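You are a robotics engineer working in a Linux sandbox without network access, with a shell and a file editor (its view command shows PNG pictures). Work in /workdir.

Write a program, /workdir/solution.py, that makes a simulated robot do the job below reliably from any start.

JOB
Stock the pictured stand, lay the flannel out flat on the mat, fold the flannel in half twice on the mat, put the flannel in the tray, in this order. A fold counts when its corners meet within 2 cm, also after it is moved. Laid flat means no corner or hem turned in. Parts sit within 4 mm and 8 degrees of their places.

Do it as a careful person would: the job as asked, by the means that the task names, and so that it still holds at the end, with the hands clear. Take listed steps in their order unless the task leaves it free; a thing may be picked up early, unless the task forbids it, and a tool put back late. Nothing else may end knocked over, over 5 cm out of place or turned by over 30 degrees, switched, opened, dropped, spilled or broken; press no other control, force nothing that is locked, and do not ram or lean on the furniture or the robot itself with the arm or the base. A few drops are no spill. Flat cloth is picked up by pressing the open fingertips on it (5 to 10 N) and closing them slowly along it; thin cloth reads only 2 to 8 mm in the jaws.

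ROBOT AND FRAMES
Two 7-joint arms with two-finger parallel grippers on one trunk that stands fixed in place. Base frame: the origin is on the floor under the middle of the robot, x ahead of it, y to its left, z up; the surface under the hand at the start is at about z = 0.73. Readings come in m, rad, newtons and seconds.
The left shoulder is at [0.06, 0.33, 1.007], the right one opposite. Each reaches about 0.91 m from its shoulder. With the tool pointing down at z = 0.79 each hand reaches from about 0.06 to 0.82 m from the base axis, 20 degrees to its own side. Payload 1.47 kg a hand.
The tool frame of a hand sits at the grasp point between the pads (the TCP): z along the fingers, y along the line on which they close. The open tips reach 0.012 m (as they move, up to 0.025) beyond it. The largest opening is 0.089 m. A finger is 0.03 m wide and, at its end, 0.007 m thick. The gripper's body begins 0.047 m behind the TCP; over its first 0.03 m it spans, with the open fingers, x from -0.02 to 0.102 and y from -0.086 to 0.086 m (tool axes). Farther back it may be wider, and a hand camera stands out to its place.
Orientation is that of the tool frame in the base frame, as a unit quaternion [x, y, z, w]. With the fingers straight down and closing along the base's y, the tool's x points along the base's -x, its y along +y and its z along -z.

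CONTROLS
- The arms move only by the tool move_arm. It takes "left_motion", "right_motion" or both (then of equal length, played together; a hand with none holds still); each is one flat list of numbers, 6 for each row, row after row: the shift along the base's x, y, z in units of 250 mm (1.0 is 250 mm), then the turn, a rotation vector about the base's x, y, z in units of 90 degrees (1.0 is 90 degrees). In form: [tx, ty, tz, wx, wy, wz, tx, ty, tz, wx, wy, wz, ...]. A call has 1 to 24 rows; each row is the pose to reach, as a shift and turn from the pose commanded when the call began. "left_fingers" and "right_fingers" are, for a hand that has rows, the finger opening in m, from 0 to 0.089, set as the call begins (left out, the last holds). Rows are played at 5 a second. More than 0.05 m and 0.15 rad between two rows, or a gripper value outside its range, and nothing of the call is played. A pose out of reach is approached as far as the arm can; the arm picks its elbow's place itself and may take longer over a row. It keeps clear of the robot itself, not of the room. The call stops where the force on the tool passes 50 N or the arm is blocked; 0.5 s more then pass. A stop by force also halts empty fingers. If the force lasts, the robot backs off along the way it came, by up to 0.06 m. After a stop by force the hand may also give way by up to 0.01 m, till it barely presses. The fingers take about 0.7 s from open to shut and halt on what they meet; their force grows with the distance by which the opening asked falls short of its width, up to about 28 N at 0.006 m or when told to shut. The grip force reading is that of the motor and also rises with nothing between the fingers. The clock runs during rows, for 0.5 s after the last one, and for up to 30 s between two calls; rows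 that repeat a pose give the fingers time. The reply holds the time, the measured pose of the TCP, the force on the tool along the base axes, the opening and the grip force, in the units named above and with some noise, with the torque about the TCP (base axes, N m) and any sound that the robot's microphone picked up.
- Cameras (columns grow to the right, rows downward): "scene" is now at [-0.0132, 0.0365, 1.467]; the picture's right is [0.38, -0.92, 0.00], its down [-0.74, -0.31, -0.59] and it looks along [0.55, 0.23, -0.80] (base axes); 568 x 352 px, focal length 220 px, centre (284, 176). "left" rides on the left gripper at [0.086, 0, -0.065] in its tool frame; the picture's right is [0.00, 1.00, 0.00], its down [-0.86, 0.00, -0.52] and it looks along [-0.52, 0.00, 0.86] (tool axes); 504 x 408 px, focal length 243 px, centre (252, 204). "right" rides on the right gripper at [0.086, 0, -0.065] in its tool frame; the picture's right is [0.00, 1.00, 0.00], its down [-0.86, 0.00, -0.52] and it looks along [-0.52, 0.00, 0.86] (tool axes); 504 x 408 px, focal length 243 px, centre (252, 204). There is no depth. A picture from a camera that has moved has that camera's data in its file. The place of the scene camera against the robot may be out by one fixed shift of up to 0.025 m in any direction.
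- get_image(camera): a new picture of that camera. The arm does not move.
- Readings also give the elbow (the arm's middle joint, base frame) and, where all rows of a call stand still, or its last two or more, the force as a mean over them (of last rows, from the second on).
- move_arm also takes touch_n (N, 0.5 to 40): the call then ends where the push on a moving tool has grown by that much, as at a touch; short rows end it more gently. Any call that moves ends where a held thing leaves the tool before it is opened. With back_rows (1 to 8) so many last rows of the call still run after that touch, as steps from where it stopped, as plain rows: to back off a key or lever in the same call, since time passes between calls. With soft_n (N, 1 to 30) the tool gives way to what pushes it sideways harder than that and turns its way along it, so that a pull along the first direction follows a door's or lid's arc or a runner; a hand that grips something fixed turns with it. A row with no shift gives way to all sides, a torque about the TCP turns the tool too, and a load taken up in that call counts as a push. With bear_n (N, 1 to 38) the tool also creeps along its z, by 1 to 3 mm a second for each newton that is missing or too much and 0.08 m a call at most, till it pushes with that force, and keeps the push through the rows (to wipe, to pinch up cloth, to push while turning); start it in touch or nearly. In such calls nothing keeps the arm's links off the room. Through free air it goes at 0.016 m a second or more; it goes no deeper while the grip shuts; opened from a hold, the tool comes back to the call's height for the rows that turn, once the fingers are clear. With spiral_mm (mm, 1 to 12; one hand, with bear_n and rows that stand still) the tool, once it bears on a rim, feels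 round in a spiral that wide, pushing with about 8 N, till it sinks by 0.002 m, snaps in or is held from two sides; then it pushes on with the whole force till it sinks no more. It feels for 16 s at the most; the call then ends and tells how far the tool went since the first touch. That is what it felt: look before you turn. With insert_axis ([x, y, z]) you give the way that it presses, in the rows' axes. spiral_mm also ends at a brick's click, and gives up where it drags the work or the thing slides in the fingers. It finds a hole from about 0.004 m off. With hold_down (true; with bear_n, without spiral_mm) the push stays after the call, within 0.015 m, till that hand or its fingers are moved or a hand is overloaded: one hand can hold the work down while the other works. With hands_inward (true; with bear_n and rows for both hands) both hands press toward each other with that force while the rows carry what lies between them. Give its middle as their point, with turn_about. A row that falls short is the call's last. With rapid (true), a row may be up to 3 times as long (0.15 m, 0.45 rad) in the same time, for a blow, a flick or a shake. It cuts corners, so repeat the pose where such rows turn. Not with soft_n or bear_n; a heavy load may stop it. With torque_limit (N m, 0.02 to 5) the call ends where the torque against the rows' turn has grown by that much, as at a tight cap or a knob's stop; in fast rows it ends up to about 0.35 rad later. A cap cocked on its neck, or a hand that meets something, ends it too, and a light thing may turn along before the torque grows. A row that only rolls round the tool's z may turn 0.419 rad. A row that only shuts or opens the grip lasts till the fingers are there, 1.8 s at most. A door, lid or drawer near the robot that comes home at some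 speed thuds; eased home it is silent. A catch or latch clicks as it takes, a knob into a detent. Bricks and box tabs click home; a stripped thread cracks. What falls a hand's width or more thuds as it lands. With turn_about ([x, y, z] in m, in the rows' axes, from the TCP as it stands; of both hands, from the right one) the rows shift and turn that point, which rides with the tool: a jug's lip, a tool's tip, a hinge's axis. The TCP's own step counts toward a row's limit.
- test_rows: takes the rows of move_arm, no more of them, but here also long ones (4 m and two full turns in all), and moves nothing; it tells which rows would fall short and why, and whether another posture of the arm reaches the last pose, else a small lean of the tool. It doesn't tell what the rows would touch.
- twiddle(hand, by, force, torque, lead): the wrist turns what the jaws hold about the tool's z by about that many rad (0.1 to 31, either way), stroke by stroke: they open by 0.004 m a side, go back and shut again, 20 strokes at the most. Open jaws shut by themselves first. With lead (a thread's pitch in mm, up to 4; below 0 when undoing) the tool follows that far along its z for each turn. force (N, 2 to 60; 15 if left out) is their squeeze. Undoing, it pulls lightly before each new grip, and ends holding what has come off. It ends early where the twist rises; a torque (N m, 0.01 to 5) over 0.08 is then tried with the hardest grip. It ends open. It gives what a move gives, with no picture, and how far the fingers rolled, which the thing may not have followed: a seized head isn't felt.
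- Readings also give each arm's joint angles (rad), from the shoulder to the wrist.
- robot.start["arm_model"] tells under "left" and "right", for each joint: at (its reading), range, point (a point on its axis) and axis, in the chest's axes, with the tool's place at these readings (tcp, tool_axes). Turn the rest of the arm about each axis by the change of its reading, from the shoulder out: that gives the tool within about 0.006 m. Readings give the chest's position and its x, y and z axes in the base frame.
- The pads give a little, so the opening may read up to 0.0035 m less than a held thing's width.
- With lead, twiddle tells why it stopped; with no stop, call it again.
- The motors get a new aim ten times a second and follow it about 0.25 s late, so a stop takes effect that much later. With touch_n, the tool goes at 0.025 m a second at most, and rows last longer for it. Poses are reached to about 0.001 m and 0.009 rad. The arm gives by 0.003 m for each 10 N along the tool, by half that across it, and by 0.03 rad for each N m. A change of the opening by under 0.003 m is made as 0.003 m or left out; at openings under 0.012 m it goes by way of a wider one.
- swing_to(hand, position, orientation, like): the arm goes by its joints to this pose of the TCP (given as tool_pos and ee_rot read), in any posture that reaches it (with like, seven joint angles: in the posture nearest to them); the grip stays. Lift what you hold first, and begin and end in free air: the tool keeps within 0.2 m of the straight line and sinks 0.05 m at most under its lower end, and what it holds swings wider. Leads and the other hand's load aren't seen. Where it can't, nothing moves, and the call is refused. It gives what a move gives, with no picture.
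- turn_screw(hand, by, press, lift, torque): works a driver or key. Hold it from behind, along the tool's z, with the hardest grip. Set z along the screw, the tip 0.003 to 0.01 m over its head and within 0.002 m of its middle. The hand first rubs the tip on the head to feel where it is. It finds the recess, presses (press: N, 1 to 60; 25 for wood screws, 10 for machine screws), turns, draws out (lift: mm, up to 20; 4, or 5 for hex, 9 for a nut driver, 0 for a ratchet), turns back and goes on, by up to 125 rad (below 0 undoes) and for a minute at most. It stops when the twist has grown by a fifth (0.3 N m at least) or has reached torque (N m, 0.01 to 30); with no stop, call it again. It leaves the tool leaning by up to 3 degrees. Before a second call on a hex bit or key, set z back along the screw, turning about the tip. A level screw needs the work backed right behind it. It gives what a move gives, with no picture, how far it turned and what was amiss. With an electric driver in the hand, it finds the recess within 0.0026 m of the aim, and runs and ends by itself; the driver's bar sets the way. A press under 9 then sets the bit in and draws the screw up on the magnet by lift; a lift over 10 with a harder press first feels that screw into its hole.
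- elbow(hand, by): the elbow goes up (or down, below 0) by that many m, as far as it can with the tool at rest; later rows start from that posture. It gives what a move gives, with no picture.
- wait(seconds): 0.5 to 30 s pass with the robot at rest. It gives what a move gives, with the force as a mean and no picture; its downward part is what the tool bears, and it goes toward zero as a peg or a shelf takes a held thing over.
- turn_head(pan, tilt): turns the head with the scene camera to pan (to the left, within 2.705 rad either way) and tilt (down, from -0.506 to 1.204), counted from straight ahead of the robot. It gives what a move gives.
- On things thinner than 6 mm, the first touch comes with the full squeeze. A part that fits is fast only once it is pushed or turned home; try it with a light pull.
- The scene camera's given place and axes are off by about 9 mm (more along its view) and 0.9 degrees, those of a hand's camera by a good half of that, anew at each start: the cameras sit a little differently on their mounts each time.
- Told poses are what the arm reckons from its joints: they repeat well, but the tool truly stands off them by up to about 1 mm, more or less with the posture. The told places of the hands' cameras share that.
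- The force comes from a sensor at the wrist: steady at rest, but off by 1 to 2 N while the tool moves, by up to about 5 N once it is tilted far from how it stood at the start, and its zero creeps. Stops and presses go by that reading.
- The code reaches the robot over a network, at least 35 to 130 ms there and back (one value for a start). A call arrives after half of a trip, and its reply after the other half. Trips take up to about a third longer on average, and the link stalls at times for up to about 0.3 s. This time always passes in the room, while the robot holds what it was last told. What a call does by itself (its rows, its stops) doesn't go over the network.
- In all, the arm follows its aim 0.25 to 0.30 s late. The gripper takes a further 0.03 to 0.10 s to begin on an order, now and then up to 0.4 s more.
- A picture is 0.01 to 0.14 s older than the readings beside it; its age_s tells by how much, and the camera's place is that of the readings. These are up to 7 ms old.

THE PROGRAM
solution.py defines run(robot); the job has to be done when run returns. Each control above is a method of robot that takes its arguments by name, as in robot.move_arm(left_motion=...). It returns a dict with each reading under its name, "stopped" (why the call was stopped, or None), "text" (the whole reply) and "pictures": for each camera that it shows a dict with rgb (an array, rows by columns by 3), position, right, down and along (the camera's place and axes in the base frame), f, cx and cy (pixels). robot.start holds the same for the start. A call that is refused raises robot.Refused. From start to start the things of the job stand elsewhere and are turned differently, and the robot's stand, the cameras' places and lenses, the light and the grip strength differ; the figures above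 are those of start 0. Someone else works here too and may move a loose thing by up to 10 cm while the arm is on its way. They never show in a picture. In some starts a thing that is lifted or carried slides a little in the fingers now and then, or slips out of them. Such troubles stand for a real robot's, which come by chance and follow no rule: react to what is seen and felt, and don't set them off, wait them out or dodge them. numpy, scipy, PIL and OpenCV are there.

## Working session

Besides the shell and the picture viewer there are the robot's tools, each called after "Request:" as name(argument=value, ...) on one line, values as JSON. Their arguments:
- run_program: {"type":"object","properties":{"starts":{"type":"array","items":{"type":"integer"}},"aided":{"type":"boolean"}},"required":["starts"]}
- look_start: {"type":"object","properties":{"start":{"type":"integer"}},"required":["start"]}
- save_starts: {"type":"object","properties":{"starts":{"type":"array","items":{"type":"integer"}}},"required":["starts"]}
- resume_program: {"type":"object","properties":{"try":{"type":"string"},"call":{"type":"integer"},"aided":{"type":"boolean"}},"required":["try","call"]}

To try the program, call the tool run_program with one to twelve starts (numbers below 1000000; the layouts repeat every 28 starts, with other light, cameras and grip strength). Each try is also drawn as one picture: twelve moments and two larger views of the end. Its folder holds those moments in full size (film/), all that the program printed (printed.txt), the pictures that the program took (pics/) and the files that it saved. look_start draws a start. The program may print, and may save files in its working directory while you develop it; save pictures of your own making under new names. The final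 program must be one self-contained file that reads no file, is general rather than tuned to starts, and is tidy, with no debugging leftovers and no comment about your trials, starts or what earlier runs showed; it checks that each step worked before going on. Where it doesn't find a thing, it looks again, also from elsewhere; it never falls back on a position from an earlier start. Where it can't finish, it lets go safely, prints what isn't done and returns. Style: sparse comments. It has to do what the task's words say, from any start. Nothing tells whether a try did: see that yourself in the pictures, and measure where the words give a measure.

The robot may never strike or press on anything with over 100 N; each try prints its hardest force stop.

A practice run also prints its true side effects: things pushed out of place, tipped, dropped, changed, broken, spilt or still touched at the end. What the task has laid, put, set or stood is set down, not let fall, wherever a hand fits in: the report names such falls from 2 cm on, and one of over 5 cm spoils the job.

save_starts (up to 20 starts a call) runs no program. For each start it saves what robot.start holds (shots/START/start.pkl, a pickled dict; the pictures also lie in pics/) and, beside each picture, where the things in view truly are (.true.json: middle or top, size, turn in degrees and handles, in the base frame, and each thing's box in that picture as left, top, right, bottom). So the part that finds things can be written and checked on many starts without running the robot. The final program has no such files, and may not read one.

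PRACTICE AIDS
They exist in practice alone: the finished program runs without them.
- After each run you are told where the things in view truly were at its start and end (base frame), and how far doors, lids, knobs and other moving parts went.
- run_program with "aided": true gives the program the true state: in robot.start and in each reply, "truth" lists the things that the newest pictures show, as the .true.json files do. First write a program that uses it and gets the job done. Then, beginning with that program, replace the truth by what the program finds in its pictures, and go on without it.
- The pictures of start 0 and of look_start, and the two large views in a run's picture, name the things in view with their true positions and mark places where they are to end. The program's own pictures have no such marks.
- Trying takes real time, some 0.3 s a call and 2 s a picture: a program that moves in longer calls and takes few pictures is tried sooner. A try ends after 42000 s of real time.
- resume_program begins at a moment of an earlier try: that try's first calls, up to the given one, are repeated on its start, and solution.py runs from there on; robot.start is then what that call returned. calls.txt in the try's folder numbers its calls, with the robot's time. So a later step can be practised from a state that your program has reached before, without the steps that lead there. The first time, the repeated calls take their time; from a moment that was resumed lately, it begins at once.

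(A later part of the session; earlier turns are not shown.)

```bash
cd /workdir; cat src/40_outline.py src/45_room.py
```

```text
# ---------------------------------------------------------------- seeing the flannel

Tip = namedtuple("Tip", "p index angle ways")


def purple(view):
    """Above 0 where a pixel has the flannel's colour, or the pinkish white to which glare bleaches it."""
    _, red, green = view.tones.transpose(2, 0, 1)
    glare = view.smooth[..., ::2].min(2)
    bleached = 0.01 * np.minimum(glare - 245, glare - view.smooth[..., 1] - 4)
    return np.maximum(np.minimum(red - green - 0.4, 3 * np.minimum(-green - 0.1, red + 0.03)), bleached)


def crossing(first, second):
    """Where the lines through two runs of points cross."""
    normals = [np.linalg.svd(points - points.mean(0))[2][1] for points in (first, second)]
    return np.linalg.lstsq(normals, [normal @ points.mean(0) for normal, points in zip(normals, (first, second))], rcond=None)[0]


class Outline:
    """The flannel's outline on the table as one picture shows it, counter-clockwise."""
    STEP = 0.002

    def __init__(self, view, middle, size, height):
        self.view, self.plan = view, Plan(middle, size, 0.0012, TABLE + height)
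        image, seen = self.plan.draw(view, purple(view))
        labels, count = ndimage.label(ndimage.binary_opening((image > 0) & seen, iterations=1))
        sizes = np.bincount(labels.ravel(), minlength=2)[1:]
        self.mask = ndimage.binary_fill_holes(labels == np.argmax(sizes) + 1)
        self.area, self.tips = self.mask.sum() * self.plan.cell ** 2, []
        self.found = self.whole = self.area > 0.0008
        if self.found:
            self.trace(cv2.distanceTransform(np.pad(seen[1:-1, 1:-1], 1).astype(np.uint8), cv2.DIST_L2, 3) * self.plan.cell)

    def trace(self, margin):
        pixels = max(cv2.findContours(self.mask.astype(np.uint8), cv2.RETR_EXTERNAL, cv2.CHAIN_APPROX_NONE)[0], key=len)[:, 0]
        points = ndimage.gaussian_filter1d(self.plan.place(pixels), 1.0, axis=0, mode="wrap")
        points = points if cv2.contourArea(points.astype(np.float32), True) > 0 else points[::-1]
        run = vec(0, np.cumsum(norm(np.roll(points, -1, 0) - points)))
        self.points = np.column_stack([np.interp(np.arange(0, run[-1], self.STEP), run, vec(column, column[0])) for column in points.T])
        self.inside = self.plan.places[self.mask][::7]
        self.middle = self.inside.mean(0)
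        open_view = sample(margin, self.plan.pixel(self.points)[None])[0] > 0.005
        self.whole, self.seen = open_view.all(), open_view
        ahead, behind = (np.roll(self.points, -k, 0) - self.points for k in (14, -14))
        angles = (angle_of(behind.T) - angle_of(ahead.T)) % (2 * PI)
        sharpest = (angles == ndimage.minimum_filter1d(angles, 15, mode="wrap")) & ndimage.minimum_filter1d(open_view, 15, mode="wrap")
        self.tips = [self.tip_at(index, angles[index]) for index in np.flatnonzero(sharpest & (angles < 2.5))]

    def tip_at(self, index, angle):
        legs = {side: self.points[(index + side * np.arange(3, 18)) % len(self.points)] for side in (1, -1)}
        p, sharp = self.points[index], crossing(*legs.values())
        p = sharp if norm(sharp - p) < 0.005 else p
        return Tip(p, index, angle, {side: unit(leg[6:].mean(0) - p) for side, leg in legs.items()})

    def covers(self, place):
        return sample(self.mask.astype(np.uint8), self.plan.pixel(place)[None, None])[0, 0] > 0

    @cached_property
    def box(self):
        """The corners of the smallest rectangle round the outline: near left, near right, far right, far left."""
        corners = cv2.boxPoints(cv2.minAreaRect(self.points.astype(np.float32))).astype(float)
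        corners = corners[np.argsort(angle_of((corners - self.middle).T))]
        return np.roll(corners, -np.argmax([unit(corners[k] - corners[(k + 1) % 4]) @ heading(1.4) for k in range(4)]), 0)

    @cached_property
    def corners(self):
        return np.array([self.tip_at(np.argmin(norm(self.points - corner)), PI / 2).p for corner in self.box])

    @property
    def size(self):
        """The width and the length of that rectangle, as the robot faces it."""
        return norm(self.box[1:3] - self.box[:2])

    def unevenness(self):
        """By how much the outline falls short of the flat flannel's, in m."""
        sides, diagonals = norm(np.roll(self.corners, -1, 0) - self.corners), norm(self.corners[:2] - self.corners[2:])
        return max(SIDE - sides.min(), 1.414 * SIDE - diagonals.mean(), SIDE - self.area / SIDE)

    def beside(self, side, shares):
        """The points of the outline at these shares of the way along a side: 0 near, 1 right, 2 far, 3 left."""
        start, end = self.box[side % 4], self.box[(side + 1) % 4]
        return self.points[[np.argmin(norm(self.points - start - share * (end - start))) for share in shares]]

    @cached_property
    def frame(self):
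        """Where the lines of the four sides cross."""
        sides = [self.beside(side, np.linspace(0.1, 0.9, 25)) for side in range(4)]
        return np.array([crossing(sides[k - 1], sides[k]) for k in range(4)])

    def shear(self):
        """By how much the right side is ahead of the left one, either way."""
        return np.ptp(norm(self.frame[:2] - self.frame[2:])) / 1.414

    def bluntness(self):
        """How much is missing of each corner."""
        return np.array([((corner - self.points) @ unit(corner - self.middle)).min() for corner in self.frame])

    def midline(self, side):
        """The points of a side and of the opposite one that lie halfway between the other two."""
        shares = np.linspace(0.08, 0.24, 9)
        inner = np.array([(self.beside(side + 1, run) + self.beside(side + 3, 1 - run)).mean(0) / 2 for run in (shares, 1 - shares)])
        way = unit(inner[1] - inner[0])
        return np.array([inner[0] + way * ((self.beside(side + k, (0.45, 0.5, 0.55)).mean(0) - inner[0]) @ way) for k in (0, 2)])

    def crease_ends(self):
        """The ends of the near side, left and right; stray corners further back do not shift them."""
        near, shares = self.beside(0, np.linspace(0.1, 0.9, 25)), np.linspace(0.1, 0.35, 12)
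        along = np.linalg.svd(near - near.mean(0))[2][0]
        return np.array([near.mean(0) + along * ((side.mean(0) - near.mean(0)) @ along) for side in (self.beside(3, 1 - shares), self.beside(1, shares))])

    def curl(self, corner, view):
        """About how high a corner stands: by that much it seems to stick out in a low view from over the cloth."""
        low = Outline(view, corner, 0.34, self.plan.z - TABLE)
        points = low.points[low.seen] if low.found else np.zeros((0, 2))
        beyond = np.array([-cv2.pointPolygonTest(self.points.astype(np.float32), tuple(point), True) for point in points])
        tip, hems = beyond[norm(points - corner) < 0.035], beyond[np.abs(norm(points - corner) - 0.09) < 0.03]
        return tip.max() - np.median(hems) if len(tip) and len(hems) else 0.0

    def is_folded(self, width, length, leeway):
        """Whether it is a rectangle of this size; layers that do not meet make it larger and leave its corners empty."""
        excess = self.size - [width, length] - 0.002
        return bool((np.abs(excess) < 0.0095 + leeway).all() and self.area > (0.962 - 4 * leeway) * self.size.prod())

    def open_side(self):
        """The ends of the side at which a strip or a packet unfolds; none if it is neither."""
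        return self.box[1:3] if self.is_folded(SIDE / 2, SIDE, 0.035) else self.box[2:] if self.is_folded(SIDE / 2, SIDE / 2, 0.025) else []

    def outermost(self, place, way):
        """The point of the outline near a place that sticks out most along a way."""
        offsets = self.points - place
        return self.points[np.argmax(offsets @ way - 8 * norm(offsets) ** 2)]

    def unmoved(self, views):
        """Whether new pictures show each side of the outline where it was."""
        ahead = np.roll(self.points, -4, 0) - np.roll(self.points, 4, 0)
        inward = 0.008 * left_of(ahead.T).T / norm(ahead)[:, None]
        seen, agrees = np.zeros((2, len(ahead)), bool)
        for view in views:
            inner, outer = (view.project(np.insert(self.points + side * inward, 2, self.plan.z, 1)) for side in (1, -1))
            shown = view.shows(inner) & view.shows(outer)
            seen |= shown
            agrees |= shown & (sample(purple(view), inner[None])[0] > 0) & (sample(purple(view), outer[None])[0] < 0)
        sides = [seen & (inward @ unit(a - b) > 0.006) for a, b in zip(self.box, np.roll(self.box, 1, 0))]
        dbg("unmoved", [(side.sum(), agrees[side].sum()) for side in sides])
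        return all(agrees[side].mean() > 0.4 for side in sides if side.sum() > 20)

    def tip_near(self, place, into):
        """The nearest tip from which the cloth lies the way into; None if there is none."""
        tips = [tip for tip in self.tips if norm(tip.p - place) < 0.03 and tip.angle < 2.2 and unit(tip.ways[1] + tip.ways[-1]) @ unit(into) > 0.6]
        return min(tips, key=lambda tip: norm(tip.p - place)).p if tips else None

    def hems(self):
        """Pairs of tips that may be the two ends of a hem, the likeliest first, each with a cost."""
        found, count, spread = [], len(self.points), rises(self.area / SIDE ** 2, 0.35, 0.7)
        for a, b in itertools.permutations(self.tips, 2):
            length = norm(b.p - a.p)
            if (b.index - a.index) % count < 0.55 * count and 0.1 < length < SIDE + 0.02:
                outside = np.mean((self.inside - a.p) @ left_of(unit(b.p - a.p)) < -0.004)
                blunt = sum(2 * rises(tip.angle, 1.7, 2.5) + 0.8 * abs(tip.angle - 0.6 - spread) for tip in (a, b))
                found.append((blunt + 14 * outside + abs(SIDE - length) * (4 + 14 * spread) + 25 * max(0, 0.16 - length), a, b))
        return sorted(found, key=lambda hem: hem[0])


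# ---------------------------------------------------------------- making room on the mat

def footprint(thing):
    return thing.point(grid(np.linspace(-1, 1, 9), np.linspace(-1, 1, 9), [0]) * thing.shape.size / 2)


def shifted(thing, shift, turn):
    return Thing(thing.shape, thing.p + vec(shift, 0), turned(turn) * thing.rot)


def tray_heading(tray):
    """The one of the tray's two ways along which the wrists can lay the flannel in."""
    return wrap(tray.yaw, -0.25, PI / 2)


class Clearer:
    """Slides the tray and the leaflet off the mat, by less than would put them out of place."""
    MOST_SHIFT = 0.042

    def __init__(self, bench):
        self.bench, self.rig = bench, bench.rig

    def find_tray(self):
        bench, place = self.bench, self.bench[TRAY].p
        for attempt in range(4):
            views = [bench.view_of("right", place, 0.33 + 0.03 * attempt, yaw - attempt, 0.15) for yaw in (-1.6, -0.5)[:1 + (attempt > 0)]]
            tray = find_level(TRAY, views, place, np.arange(0, PI / 2, 0.04))
            dbg("tray", tray.score, against_truth(tray))
            if tray.score > 0.4 and norm(tray.p - place) < 0.04:
                return bench.note(tray)
            place = tray.p if tray.score > 0.3 else place
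        return bench[TRAY]

    def check_leaflet(self, goal):
        bench, front = self.bench, goal.point([-0.12, 0, 0])[:2]
        bench.park("right")
        leaflet = find_leaflet([bench.view_of("left", front + [0, y], 0.34, -PI / 2, 0.1) for y in (-0.08, 0.08)], goal)
        dbg("leaflet", leaflet.score, against_truth(leaflet), leaflet.p, leaflet.yaw, "goal", goal.p, goal.yaw)
        if leaflet.score > 0.2:
            bench.note(leaflet)

    def tray_goal(self, tray):
        """Where the tray is least in the way and well turned; None if it is good enough where it is."""
        def cost(place):
            hull = footprint(place)
            crowding = max(0, self.bench[MAT].inset(hull).max()) + max(0, 0.01 - self.bench[LEAFLET].distance(hull).min())
            return crowding + 0.2 * max(0, abs(tray_heading(place) + 0.25) - 0.4)

        goals = [(shifted(tray, (0, -shift), turn), 0.1 * shift + 0.01 * abs(turn))
                 for shift, turn in grid(np.linspace(0, self.MOST_SHIFT, 5), np.linspace(-0.4, 0.4, 17))]
        goal = min(goals, key=lambda option: cost(option[0]) + option[1])[0]
        return goal if cost(goal) < cost(tray) - 0.012 else None

    def slide_tray(self, tray, goal):
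        """Takes the tray by its rim and slides it."""
        rig, bench, options = self.rig, self.bench, []
        for side, flip in grid(np.arange(4) * PI / 2, (-PI / 2, PI / 2)):
            rim = vec(heading(side) * (TRAY.size[0] / 2 - 0.003), -0.001)
            yaw = wrap(tray.yaw + side + flip, azimuth("right", tray.point(rim)) - PI)
            poses = [Pose.by_point(place.point(rim), yaw + wrap(place.yaw - tray.yaw)) for place in (tray, goal)]
            if all(within_reach("right", pose) and bench.hand_room(pose, 0.04, 0, skip=[TRAY]) > 0 for pose in poses):
                options.append((heading(tray.yaw + side) @ [0.3, 1] + 0.1 * abs(yaw - rig.aim["right"].yaw), poses))
        if not options:
            return
        start, end = min(options, key=lambda option: option[0])[1]
        if not bench.travel("right", start.moved(0.04 * UP), fingers=0.035):
            return
        seen = fit(tray, [rig.look("right")], (6, 4, 3, 2), LEVEL)
        dbg("tray again", seen.score, seen.p - tray.p, "goal", goal.p - tray.p, goal.yaw - tray.yaw)
        if seen.score > 0.3 and norm(seen.p - tray.p) < 0.008 and rig.go("right", start, step=0.005, rest=1, touch_n=6):
            rig.stay("right", 2, fingers=0.014)
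            rig.stay("right", 2, fingers=0)
            dbg("tray grip", rig.gap("right"), rig.force("right"))
            if rig.gap("right") > 0.001:
                rig.go("right", end, step=0.004, rest=2, touch_n=15)
            dbg("tray slid", rig.gap("right"), rig.force("right"), rig.pose("right").p - end.p)
            rig.stay("right", 3, fingers=0.03)
        rig.go("right", rig.pose("right").moved(0.05 * UP), step=0.02, rest=1)

    def pusher(self, hand, start, end):
        """Poses before and after a push on the leaflet's front in which only the fingertips touch it."""
        bench, way = self.bench, heading(self.bench[LEAFLET].yaw)
        body = hand_points(0.0, 0.0)[hand_points(0.0, 0.0)[:, 2] < -0.03]
        for lean, turn in sorted(grid((0.2, 0.35, 0.5), np.arange(-1.6, 1.7, 0.4)), key=lambda pair: pair[0] + 0.2 * abs(pair[1])):
            yaw = wrap(angle_of(way) + turn, azimuth(hand, start) - PI)
            tips = vec(way, 0) * (0.015 * abs(np.cos(turn)) + 0.007 * abs(np.sin(turn)))
            before, touching, after = (Pose.by_point(place - tips, yaw, lean * way) for place in (start - vec(0.02 * way, 0), start, end))
            if within_reach(hand, before) and within_reach(hand, after) and bench.room(touching.point(body)) > 0:
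                return before, after
        return None

    def push_leaflet(self):
        """Pushes the leaflet back with the fingertips of both hands, low on its front; the end that juts out is pushed further."""
        rig, bench, leaflet = self.rig, self.bench, self.bench[LEAFLET]
        if bench[MAT].inset(footprint(leaflet)).max() < 0.003:
            return
        for lever in (0.18, 0.155, 0.13):
            turn = np.clip(-leaflet.yaw, -0.75 * lever, 0.75 * lever)
            goal = shifted(leaflet, 0.04 * heading(leaflet.yaw + turn / 2), turn)
            sides = (lever, -0.13) if turn < 0 else (0.13, -lever)
            pushes = {hand: self.pusher(hand, leaflet.point([-0.0855, side, -0.1025]), goal.point([-0.08, side, -0.1025]))
                      for hand, side in zip(HANDS, sides)}
            if all(pushes.values()):
                break
        dbg("pushes", [push and (push[0].p, push[0].yaw, push[0].lean) for push in pushes.values()])
        if all(pushes.values()) and all(bench.travel(hand, pushes[hand][0], fingers=0) for hand in HANDS):
            rig.move({hand: [pushes[hand][1]] for hand in HANDS}, step=0.004, rest=1, touch_n=18)
            dbg("pushed", rig.now["stopped"], rig.force("left"), rig.force("right"))
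            rig.move({hand: [rig.aim[hand].moved([-0.03, 0, 0.08])] for hand in HANDS}, step=0.02)
            self.check_leaflet(goal)

    def run(self):
        self.bench.park("left")
        for _ in range(2):
            tray = self.find_tray()
            goal = self.tray_goal(tray)
            if goal is None:
                break
            self.slide_tray(tray, goal)
            after = self.find_tray()
            if norm(after.p - tray.p) > 0.004 or abs(wrap(after.yaw - tray.yaw, 0, PI / 2)) > 0.05:
                break
        self.push_leaflet()
```

```bash
cd /workdir; sed -n 225,365p src/50_cloth.py
```

```text
        self.holding[hand] = hems
        return self.holds() and 0.0032 < rig.gap(hand) < 0.009

    def take_both(self, pair, outline):
        """Pinches with both hands, if the flannel still lies as outlined. Returns whether both hold it."""
        self.bench.park("left")
        if not (self.hover(pair["right"]) and self.hover(pair["left"]) and outline.unmoved([self.rig.look(hand) for hand in HANDS])):
            return False
        if pair["right"].bite is LAYERS:
            return self.take_together([pair["left"]]) and self.take_layers(pair["left"], pair["right"])
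        return self.take_together(list(pair.values()))

    def carry(self, stops, way, step, rest=0, **options):
        """Takes the held cloth through stops. Returns whether all went well."""
        done = self.rig.move(self.routes(stops, way)[0], step=step, rest=rest, **options)
        if not done and self.rig.bumped():
            self.bench.bumps += 1
        return self.holds() and (done or "touch_n" in options)

    def near_tray(self, places):
        return self.bench[TRAY].inset(np.array(places)).max() > -0.07

    def drag(self, hand, stop, way):
        """Draws held cloth along the table, or well above the tray's rim where that is near."""
        start = stop._replace(place=self.tips(hand)[:2], yaw=self.rig.aim[hand].yaw)
        stops = [end._replace(height=0.06) for end in (start, stop)] if self.near_tray([start.place, stop.place]) else [stop]
        return self.carry({hand: stops}, way, 0.018, rest=1)

    def release(self, way, sweep=0.0):
        """Opens the hands and lifts them; with a sweep, the rear fingers first stroke the pinched hem flat."""
        rig, hands = self.rig, sorted(self.holding)
        ends = {hand: Stop(self.tips(hand)[:2], self.tips(hand)[2] - TABLE, rig.aim[hand].yaw) for hand in hands}
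        middle = np.mean([end.place for end in ends.values()], 0)
        rig.stay(hands, 2, fingers=0.028)
        self.holding = {}
        strokes = [([(0.005, 0), (0.5 * sweep, -0.004), (sweep, -0.004)], 0.006)] if sweep else []
        for path, step in strokes + [([(sweep + 0.004, 0.012), (sweep + 0.012, 0.05)], 0.014)]:
            self.carry({hand: [Stop(end.place + way * ahead + 0.16 * min(ahead, sweep) * unit(end.place - middle), end.height + up, end.yaw)
                               for ahead, up in path] for hand, end in ends.items()}, way, step, rest=1)

    def let_go(self):
        """Sets down whatever cloth the hands still hold; what hangs from them is trailed over the mat toward the robot."""
        self.holds()
        for hand in set(HANDS) - set(self.holding):
            if self.holding:
                self.rig.go(hand, self.rig.aim[hand].moved(0.03 * UP), fingers=0.03)
                self.bench.park(hand)
        if self.holding:
            pinches, mat, tips = dict(self.holding), self.bench[MAT].p, {hand: self.tips(hand) for hand in self.holding}
            middle = np.mean(list(tips.values()), 0)
            way, up = -unit(sum(pinch.inward for pinch in pinches.values())), middle[2] - TABLE
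            end, path = vec(max(middle[0], mat[0] - 0.2), middle[1]), []
            if up > 0.08:
                way, end = vec(-1, 0), vec(mat[0] - 0.13, np.clip(middle[1], mat[1] - 0.05, mat[1] + 0.03))
                path.append((min(up, 0.3) - 0.02, up))
            places = {hand: tip[:2] + end - middle[:2] for hand, tip in tips.items()}
            cramped = self.near_tray(list(places.values()))
            path.append((0, 0.028 if cramped else self.bench.support(end) - TABLE + 0.012))
            self.carry({hand: [Stop(place - short * way, height, self.rig.aim[hand].yaw) for short, height in path]
                        for hand, place in places.items()}, way, 0.025, rest=1)
            self.holding = pinches
            self.release(way, 0.03 * (not cramped and all(pinch.bite.top < PACKET.top for pinch in pinches.values())))


class Folder(Hands):
    """Spreads the flannel, folds it twice and lays it in the tray."""
    HANDY = vec(0.38, 0.16)
    MOST_STEPS = 28

    def __init__(self, bench):
        super().__init__(bench)
        self.place, self.laid_edge = bench[MAT].p[:2], []
        self.repeats, self.doubts, self.leeway = 0, 0, 0.0
        self.peeled = False

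    def look(self, height=0.42, top=HEM.top):
        """The outline from above; where it is cut off or missing, the hand looks again from elsewhere."""
        bench, place, found = self.bench, self.place, []
        hand = "left" if place[1] > 0.03 else "right"
        bench.park(other_hand(hand))
        bench.unwind(hand)
        for attempt, shift in enumerate([(0, 0), (0, 0), (0.05, -0.15), (-0.1, 0.15), (0.1, 0.1), (-0.1, -0.1)]):
            view = bench.view_of(hand, place, height + 0.02 * min(attempt, 3), -PI / 2, 0.12)
            outline = Outline(view, place, 0.9, bench.support(place) - TABLE + top)
            found += [outline] * bool(outline.found)
            if outline.whole and (norm(outline.middle - place) < 0.07 or attempt > 0):
                break
            place, height = outline.middle if outline.found else bench[MAT].p[:2] + shift, 0.42
            if outline.found and not outline.whole:
                place = place + 0.025 * (attempt + 1) * unit(outline.points[~outline.seen].mean(0) - place)
        if not found:
            raise Trouble("the flannel was not found")
        outline = found[-1] if found[-1].whole else max(found, key=lambda outline: outline.area)
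        self.place = outline.middle
        dbg("outline %.3f uneven %.1f" % (outline.area / SIDE ** 2, 1000 * outline.unevenness()), outline.size, cloth_truth(), "fill %.3f" % (outline.area / outline.size.prod()), outline.whole)
        return outline

    def in_tray(self, outline):
        return self.bench[TRAY].inset(outline.middle)[0] > 0

    def spot(self, toward, length, width, run_up):
        """A handy place on the mat for a rectangle that is laid along a heading, clear of other things and with room for the run-up."""
        bench, options = self.bench, []
        rim = np.array([vec(place * [length, width] / 2, 0.008) for place in grid(*[np.linspace(-1, 1, 11)] * 2) if np.abs(place).max() > 0.99])
        touchdown = grid([-length / 2 - run_up], np.linspace(-width, width, 11) / 2, [0])
        leeway = MAT.size[:2] / 2 - turned(toward).apply(rim).max(0)[:2]
        for x, y, turn in grid(np.linspace(-leeway[0], leeway[0], 17), np.linspace(-leeway[1], leeway[1], 23), (-0.1, -0.05, 0, 0.05, 0.1)):
            middle = bench[MAT].p + [x, y, 0]
            points, line = (turned(toward + turn).apply(part) + middle for part in (rim, touchdown))
            rooms = vec(bench[MAT].inset(points).min() + 0.006, -bench[TRAY].inset(points).max() - 0.02, 0.003 - bench[BOARD].inset(points).max(),
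                        bench[STAND].distance(points).min(), bench[LEAFLET].distance(points).min() - 0.04)
            short = max(0, bench[TRAY].inset(line).max() + 0.005, bench[LEAFLET].inset(line).max() + 0.005)
            far_right = points[np.argmax(points @ [1, -1, 0])]
            stretch = rises(norm((far_right - SHOULDER["right"])[:2]), 0.685, 0.703) * (length == SIDE)
            handiness = 2 * np.abs(middle[:2] - self.HANDY).sum() + 0.5 * (abs(turn) + stretch) + 10 * max(0, middle[1] - 0.3)
            options.append((np.exp(-rooms / 0.012).sum() + handiness + 6 * short, Spot(middle[:2], heading(toward + turn), max(0.03, run_up - short))))
        return min(options, key=lambda option: option[0])[1]

    # ---- laying it out flat

    @staticmethod
    def pinches(hand, tip, side):
        """Ways of pinching a tip: a flat one across the hem that leaves it on that side, a rolled one across its point."""
        rolled = 1 - rises(tip.angle, 0.9, 1.3)
        for (twist, inset), flip in itertools.product(((0, 0), (0.4, 0), (-0.4, 0), (0.8, 0), (1.2, 0), (0, 0.009), (0, 0.022)), (0, PI)):
            along = heading(angle_of(tip.ways[side]) + side * (rolled * tip.angle / 2 + twist))
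            flat = Pinch.across(hand, tip.p, along, side * left_of(along), HEM, flip, inset)
            share = max(rolled, rises(twist, 0.2, 0.8))
            offset = (1 - share) * flat.offset + share * 0.022 * unit(tip.ways[1] + tip.ways[-1])
            cost = 0.1 * (flip != 0) + 1.2 * abs(twist) + 45 * inset
            yield flat._replace(offset=offset, cost=cost).with_bite(drift=HEM.drift * (share < 0.5))

    @staticmethod
    def laying(pair, spot, span):
        """The stops that trail the hanging flannel onto the mat, from its far side toward the robot."""
        facing, length = angle_of(-spot.way), SIDE - HEM.depth
        turn = wrap(facing + PI / 2 - angle_of(pair["left"].mark - pair["right"].mark))
        path = [(length - 0.07, length + 0.04)] + trailing(length, spot.run_up)
        middle = spot.middle + left_of(spot.way) * (pair["left"].inset - pair["right"].inset) / 2
        return {hand: [Stop(abreast(middle - (short + SIDE / 2 - length) * spot.way, facing, span)[hand], up,
                            wrap(facing + PI / 2, pinch.yaw + turn, PI)) for short, up in path] for hand, pinch in pair.items()}
```

```bash
cd /workdir; cat src/20_view.py src/28_bench.py; cat dev/devtools.py
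```

```text
# ---------------------------------------------------------------- pictures

class View:
    """A picture with its camera; mount corrects the told camera (shift and turn in its own axes)."""

    def __init__(self, picture, mount, gap=OPEN):
        self.picture, self.rgb, self.gap = picture, picture["rgb"], gap
        told = np.column_stack([picture["right"], picture["down"], picture["along"]])
        self.eye = picture["position"] + told @ mount[:3]
        self.axes = told @ Rot.from_rotvec(mount[3:]).as_matrix()
        self.f, self.centre = picture["f"], np.array([picture["cx"], picture["cy"]]) - 0.5

    def project(self, points):
        local = (np.asarray(points) - self.eye) @ self.axes
        return self.centre + self.f * local[..., :2] / np.maximum(local[..., 2:], 1e-3)

    def rays(self, pixels):
        flat = (np.asarray(pixels, float) - self.centre) / self.f
        return np.concatenate([flat, np.ones(flat.shape[:-1] + (1,))], -1) @ self.axes.T

    def on_plane(self, pixels, z):
        rays = self.rays(pixels)
        return self.eye + rays * (z - self.eye[2]) / np.minimum(rays[..., 2:], -1e-3)

    def blank(self, outlines=()):
        """A mask of the picture without its border and without the hulls of these sets of pixels."""
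        mask = np.pad(np.ones(np.subtract(self.rgb.shape[:2], 6), np.uint8), 3)
        for pixels in outlines:
            hull = cv2.convexHull(np.clip(pixels, -2000, 2000).round().astype(np.int32))
            cv2.polylines(cv2.fillConvexPoly(mask, hull, 0), [hull], True, 0, 5)
        return mask

    @cached_property
    def mask(self):
        """The pixels that the hand's own fingers leave free."""
        fingers = [(finger_points(self.gap - 0.003, side, tip_reach(self.gap) - 0.002) - CAMERA_MOUNT) @ CAMERA_AXES for side in (-1, 1)]
        mask = self.blank(self.centre + self.f * local[:, :2] / local[:, 2:] for local in fingers)
        mask[int(self.centre[1] + 0.72 * self.f):] = 0
        return mask

    def masked(self, mask):
        view = copy.copy(self)
        view.mask = mask
        return view

    def without(self, things):
        return self.masked(self.mask & self.blank(self.project(thing.hull()) for thing in things))

    def shows(self, pixels):
        cols, rows = (np.clip(pixels[..., k].round(), 0, self.mask.shape[1 - k] - 1).astype(int) for k in (0, 1))
        return self.mask[rows, cols] > 0

    @cached_property
    def smooth(self):
        return cv2.GaussianBlur(self.rgb.astype(np.float32), (0, 0), 0.6) + 12

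    @cached_property
    def tones(self):
        """Brightness, red over green and green over blue, on log scales."""
        red, green, blue = np.log(self.smooth).transpose(2, 0, 1)
        return np.dstack([(red + green + blue) / 3, red - green, green - blue])


def sample(image, pixels):
    pixels = pixels.astype(np.float32)
    return cv2.remap(image, pixels[..., 0], pixels[..., 1], cv2.INTER_LINEAR, borderMode=cv2.BORDER_REPLICATE)


class Plan:
    """A square grid on a level plane, onto which pictures are drawn as seen from above."""

    def __init__(self, middle, size, cell, z=TABLE):
        self.count, self.cell, self.z = int(size / cell), cell, z
        self.corner = np.asarray(middle)[:2] + size / 2
        self.places = self.place(np.indices((self.count, self.count))[::-1].transpose(1, 2, 0))

    def place(self, pixels):
        return self.corner - np.asarray(pixels, float)[..., ::-1] * self.cell

    def pixel(self, places):
        return (self.corner - np.asarray(places)[..., :2])[..., ::-1] / self.cell

    def draw(self, view, image):
        """The image on this grid, and where the view shows the grid."""
        pixels = view.project(np.dstack([self.places, np.full(self.places.shape[:2], self.z)]))
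        return sample(image, pixels), view.shows(pixels)


def grain(plan, view):
    tone, seen = plan.draw(view, view.tones[..., 0])
    fine = cv2.GaussianBlur(tone, (0, 0), 0.8) - cv2.GaussianBlur(tone, (0, 0), 6)
    fine /= np.sqrt(cv2.GaussianBlur(fine ** 2, (0, 0), 8)) + 0.015
    return np.clip(128 + 50 * fine, 0, 255).astype(np.uint8), ndimage.binary_erosion(seen, iterations=10)


def same_spots(first, second):
    """Pixels of two grain pictures that show the same spots."""
    here = cv2.goodFeaturesToTrack(first[0], 150, 0.02, 12, mask=(first[1] & second[1]).astype(np.uint8), blockSize=9)
    if here is None:
        return np.zeros((2, 0, 2))
    there = cv2.calcOpticalFlowPyrLK(first[0], second[0], here, None, winSize=(25, 25), maxLevel=2)[0]
    pairs = [(a, b) for a, b in zip(here[:, 0], there[:, 0]) if norm(a - b) < 15 and np.corrcoef(
        cv2.getRectSubPix(first[0], (25, 25), a).ravel(), cv2.getRectSubPix(second[0], (25, 25), b).ravel())[0, 1] > 0.6]
    return np.reshape(pairs, (-1, 2, 2)).transpose(1, 0, 2)


def calibrate(pictures, middle):
    """The mount correction with which pictures from all round agree about the table and the board."""
    mount, plan = np.zeros(6), Plan(middle, 0.8, 0.0016)
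    for scale in (0.003, 0.001):
        views = [View(picture, mount) for picture in pictures]
        grains = [grain(plan, view) for view in views]
        links = []
        for pair in itertools.combinations(range(len(views)), 2):
            spots = plan.place(same_spots(*(grains[k] for k in pair)))
            links.append([(k, views[k].project(np.insert(places, 2, TABLE, 1))) for k, places in zip(pair, spots)])

        def misfit(guess):
            tried = [View(picture, guess) for picture in pictures]
            low, high = (np.vstack([tried[a].on_plane(pa, z) - tried[b].on_plane(pb, z) for (a, pa), (b, pb) in links])[:, :2]
                         for z in (TABLE, BOARD_TOP))
            return vec(np.where((norm(low) < norm(high))[:, None], low, high).ravel() / scale, guess[:3] / 0.01, guess[3:] / 0.02)

        mount = least_squares(misfit, mount, loss="cauchy", x_scale=0.005).x
    return mount


# ---------------------------------------------------------------- the work bench

class Bench:
    """What is known to stand on the table, and moves that keep clear of it."""

    def __init__(self, rig):
        self.rig, self.things, self.bumps = rig, {}, 0
        self.wall, self.lowest = np.inf, TABLE

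    def __getitem__(self, shape):
        return self.things[shape]

    def note(self, thing):
        self.things[thing.shape] = thing
        return thing

    def room(self, points, skip=(), floor=TABLE + 0.001):
        """How far points keep from all things but those skipped, beyond the berth that each needs."""
        rooms = [thing.distance(points).min() - shape.berth for shape, thing in self.things.items() if shape not in skip and shape is not MAT]
        sill = 0.055 * (points[:, 2] > TABLE + 0.3)
        return min(rooms + [points[:, 2].min() - floor, self.wall - (points[:, 1] + sill).max()])

    def hand_room(self, pose, gap=OPEN, shut_to=None, **options):
        return self.room(pose.point(hand_points(round(gap, 3), round(gap if shut_to is None else shut_to, 3))), **options)

    def support(self, place):
        return BOARD_TOP if self[BOARD].inset(place)[0] > 0 else TRAY_FLOOR if self[TRAY].inset(place)[0] > 0 else TABLE

    def route(self, hand, goal, load=None):
        """The lowest clear way up, over and down to a goal; load is a held thing in the tool's frame."""
        start, gap, skip = self.rig.aim[hand], self.rig.gap(hand), [load.shape] if load else []
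        points = np.vstack([hand_points(round(gap, 2), 0)] + ([load.hull()] if load else []))
        middle, other = start.toward(goal, 0.5), self.rig.aim[other_hand(hand)]
        inner = Pose(vec(0.38, np.clip(middle.p[1], -0.1, 0.55), 0), middle.yaw)
        aside = [Pose(pose.p + 0.14 * unit((pose.p - other.p) * [1, 1, 0]), pose.yaw) for pose in (start, goal)]
        berth = min(0.04, apart(start, other), apart(goal, other)) - 0.008
        for via in ([], [inner], aside):
            for z in np.arange(max(TABLE + 0.04, self.lowest), TABLE + 0.3, 0.01):
                way = [pose.at_height(max(z, pose.p[2])) for pose in [start] + via + [goal]]
                steps = [a.toward(b, share) for a, b in zip(way, way[1:]) for share in np.linspace(0, 1, 9)]
                if all(self.room(pose.point(points), skip) > (0.006 if load else 0.015) for pose in steps):
                    if all(apart(pose, other) > berth for pose in steps):
                        return way + [goal]
                    break
        return [start.at_height(max(start.p[2], TABLE + 0.2)), goal.at_height(max(goal.p[2], TABLE + 0.2)), goal]

    def travel(self, hand, goal, load=None, fingers=None):
        """Takes a hand to a goal; where the arm's posture is in the way, it swings into a new one up in the air."""
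        rig, route = self.rig, self.route(hand, goal, load)
        if not rig.can_play({hand: route}):
            here = rig.aim[hand]
            above = [pose.at_height(max(pose.p[2], TABLE + 0.18)) for pose in (here, goal)]
            inner = Pose(vec(0.4, np.clip(goal.p[1], -0.1, 0.55), TABLE + 0.2), goal.yaw)
            rig.go(hand, above[0])
            if not rig.swing(hand, inner) or not rig.can_play({hand: self.route(hand, goal, load)}):
                return False
            route = self.route(hand, goal, load)
        arrived = rig.go(hand, *route, step=0.03 if load else 0.045, fingers=fingers, rest=2)
        if not arrived and rig.bumped():
            self.back_off(hand)
        return arrived

    def back_off(self, hand):
        """Frees an arm that has met something: toward the open middle of the table and upright."""
        self.bumps += 1
        here = self.rig.pose(hand)
        away = vec(0.05 * unit(vec(0.42, 0.25) - here.p[:2]), 0.01)
        self.rig.go(hand, Pose(here.p + away, here.yaw, here.lean / 2), step=0.01, rest=2)
        if self.bumps > 4:
            raise Trouble("an arm keeps meeting something")

    def park(self, hand):
        pose = Pose((0.36, 0.52, TABLE + 0.22), -1.8) if hand == "left" else Pose((0.33, -0.17, TABLE + 0.22), -1.6)
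        if norm(self.rig.aim[hand].p - pose.p) > 0.02:
            self.travel(hand, pose)

    def unwind(self, hand):
        """Brings an arm whose shoulder has wound up back into its plain posture."""
        if abs(self.rig.now[hand + "_joint angles"][2]) > 1.1:
            pose = Pose((0.43, 0.38 if hand == "left" else -0.17, TABLE + 0.24), -1.7)
            dbg("unwind", hand, self.rig.now[hand + "_joint angles"])
            if self.travel(hand, pose):
                self.rig.swing(hand, pose)
            dbg("unwound", hand, self.rig.now[hand + "_joint angles"])

    def view_of(self, hand, target, height, yaw, slant):
        """A picture of a spot, from the wanted side or the nearest one that is free and in reach."""
        for turn, more in sorted(grid(np.arange(-3, 3.1, 0.3), (0, 0.2, 0.4)), key=lambda pair: abs(pair[0]) + 2 * pair[1]):
            pose = viewpoint(target, height, yaw + turn, slant + more)
            if within_reach(hand, pose) and self.hand_room(pose) > 0.015 and self.travel(hand, pose, fingers=OPEN):
                break
        return self.rig.look(hand)

    def find(self, search, views, hand, place, sure=0.35):
        """Notes what a search of the pictures finds; while that is doubtful, the hand looks again from other sides."""
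        for attempt in range(4):
            thing = search(views)
            if thing.score > sure:
                return self.note(thing)
            views = views + [self.view_of(hand, place + 0.07 * heading(2 * attempt + k), 0.4, -0.5 - attempt - k, 0.2) for k in (0, 1.5)]
        raise Trouble(f"the {thing.shape.name} was not found")

    def survey(self):
        """Looks round with both hands, calibrates their cameras and finds everything."""
        rig, pictures = self.rig, {hand: [] for hand in HANDS}
        tours = {"left": [((0.56, 0.56), -0.3, 0.25), ((0.36, 0.58), -0.3, 0.1), ((0.46, 0.6), -1.6, 0.15),
                          ((0.39, 0.58), -3.0, 0.2), ((0.46, 0.6), -4.4, 0.3)],
                 "right": [((0.58, 0.14), 0.15, 0.5), ((0.42, -0.04), -0.3, 0.2), ((0.42, -0.1), -1.6, 0.1),
                           ((0.36, -0.05), -3.0, 0.2), ((0.44, 0.16), -4.4, 0.45)]}
        rig.move({hand: [rig.aim[hand].at_height(max(rig.aim[hand].p[2], TABLE + 0.28))] for hand in HANDS}, fingers=OPEN)
        for stops in zip(*tours.values()):
            rig.move({hand: [viewpoint(target, 0.37, yaw, slant)] for hand, (target, yaw, slant) in zip(tours, stops)}, rest=2)
            for hand in HANDS:
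                pictures[hand].append(rig.look(hand).picture)
        rig.move({"left": [Pose((0.4, 0.56, 1.0), -3.0)], "right": [Pose((0.3, -0.22, 1.0), -3.0)]})
        views = {}
        for hand, middle in (("left", (0.45, 0.5)), ("right", (0.45, 0.0))):
            rig.mount[hand] = calibrate(pictures[hand], middle)
            views[hand] = [View(picture, rig.mount[hand]) for picture in pictures[hand]]
        both = views["left"] + views["right"]
        self.find(find_leaflet, both, "left", vec(0.55, 0.2), 0.2)
        self.find(find_mat, both, "left", vec(0.47, 0.2))
        for shape, hand, place, yaws in ((BOARD, "left", vec(0.45, 0.55), np.arange(-0.5, 0.5, 0.03)),
                                         (TRAY, "right", vec(0.45, -0.08), np.arange(0, PI / 2, 0.04))):
            self.find(lambda seen: find_level(shape, seen, place, yaws), views[hand], hand, place)
        self.wall = find_wall(views["left"], self[BOARD])
        self.note(find_stand(views["left"], self[BOARD].p + [0.04, 0, 0], 0.66))
        for shape in PARTS:
            self.note(find_part(shape, views["left"], self[BOARD].p, 0.62))


# ---- development only
import builtins, os, pickle, time
np.set_printoptions(precision=4, suppress=True, linewidth=200)
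START = int(os.getcwd().split('start')[-1].split('_')[0]) if 'start' in os.getcwd() else 0
_log = open('log.txt', 'w') if 'runs' in os.getcwd() else None
def print(*a):
    builtins.print(*a, file=_log, flush=True)
TRUTH = {}
class Spy:
    """Logs calls and saves pictures."""
    STD = ('tool_pos', 'ee_rot', 'wrist_force', 'moment', 'finger_gap', 'finger_force', 'joint angles', 'elbow:', 'mean force', 'joints allow', 'chest', 'head pan', 'stops so far')
    def __init__(s, robot):
        s.r = robot; s.start = robot.start; s.Refused = robot.Refused; s.n = 0; s.last = robot.start; s.calls = open('trace.txt', 'w')
        TRUTH.update({t['name']: t for t in robot.start.get('truth', [])})
    def __getattr__(s, name):
        def call(**k):
            import sys
            f = sys._getframe(1); chain = []
            while f and len(chain) < 6:
                if f.f_code.co_name not in ('play', 'move', 'go', 'stay', 'look', '<module>', '<dictcomp>', '<listcomp>'): chain.append(f.f_code.co_name)
                if f.f_code.co_name == 'run': break
                f = f.f_back
            r = getattr(s.r, name)(**k); s.n += 1
            TRUTH.update({t['name']: t for t in r.get('truth', [])})
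            extra = [l for l in r['text'].split('\n') if not l.startswith('t:') and not any(x in l[:32] for x in s.STD) and l != 'taken']
            if name == 'get_image':
                p = r['pictures'][k['camera']]
                pickle.dump({**p, 'truth': {t['name']: t for t in r.get('truth', [])}, 'state': {a: b for a, b in s.last.items() if a not in ('pictures', 'truth', 'text')}, 'by': chain}, open('p%03d_%s_%s.pkl' % (s.n, k['camera'], chain[0]), 'wb'))
                line = k['camera']
            elif 't' in r:
                s.last = r
                line = 't=%.1f ' % r['t'] + str({a: b for a, b in k.items() if 'motion' not in a})
                for h in HANDS:
                    if h + '_motion' in k or k.get('hand') == h:
                        line += ' | %s %s F%s g%s/%s J%s' % (h[0], r[h + '_tool_pos'], r.get(h + '_mean force', r[h + '_wrist_force']), r[h + '_finger_gap'], r[h + '_finger_force'], np.round(r[h + '_joint angles'], 1).tolist())
            else: line = ''
            s.calls.write('%d %s %s %s %s\n' % (s.n, '<'.join(chain[:3]), name, line, extra or '')); s.calls.flush()
            if name != 'test_rows' and any(('out of reach' in l or 'passed its limit' in l or 'blocked' in l) for l in extra): print('!!', s.n, chain[:2], str(extra)[:200])
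            return r
        return call

NAMES = {'stand': 'polishing stand', 'tin': 'wax tin', 'lid': 'wax tin lid', 'block': 'buffing block', 'rouge': 'rouge bar', 'board': 'polishing board'}
def against_truth(t):
    T = TRUTH.get(NAMES.get(t.shape.name, t.shape.name))
    if not T: return ''
    return '[%s t%.1f/%d%s]' % (((t.p - T.get('centre', T.get('top'))) * 1000).round(1), np.degrees(t.tilt), T.get('tilt', 0),
                                '' if t.shape.form == 'disc' else ' y%.1f' % wrap(np.degrees(t.yaw) - T['yaw'], 0, 90))
def errors(bench):
    return '\n'.join('%s %.2f %s' % (s.name, t.score, against_truth(t)) for s, t in bench.things.items())
def cloth_truth():
    t = TRUTH.get('flannel')
    if not t: return ''
    c = np.array(t['own_corners']); worst = 1000 * max(norm(a - b) for a in c for b in c)
    pairs = sorted(1000 * norm(c[i] - c[j]) for i in range(4) for j in range(i))[:2]
    return 'open %s top %s %s own %s' % (t['lies_open'], t['top_z'], 'ALL %.0f' % worst if worst < 90 else 'PAIRS %.0f %.0f' % tuple(pairs) if pairs[1] < 60 else '', ' '.join('%d,%d,%d' % tuple(np.round((np.array(c) - [0, 0, .73]) * 1000)) for c in t['own_corners']))
dbg = print
def dbg_look(folder, tag, hands=None):
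    if not TRUTH: return
    def call():
        for h in (hands or sorted(folder.holding) or HANDS): folder.rig.look(h)
    call.__code__ = call.__code__.replace(co_name='dbg' + tag)
    call()
    print(tag, cloth_truth(), [folder.rig.pose(h).point([0, 0, .0255]) for h in sorted(folder.holding)], [folder.rig.gap(h) for h in sorted(folder.holding)])
def corner_truth(p):
    t = TRUTH.get('flannel')
    if not t: return ''
    c = np.array(t['own_corners']); k = np.argmin(norm(c[:, :2] - p))
    return 'c%d%s' % (k, np.round((c[k] - vec(p, TABLE)) * 1000).astype(int).tolist())
```

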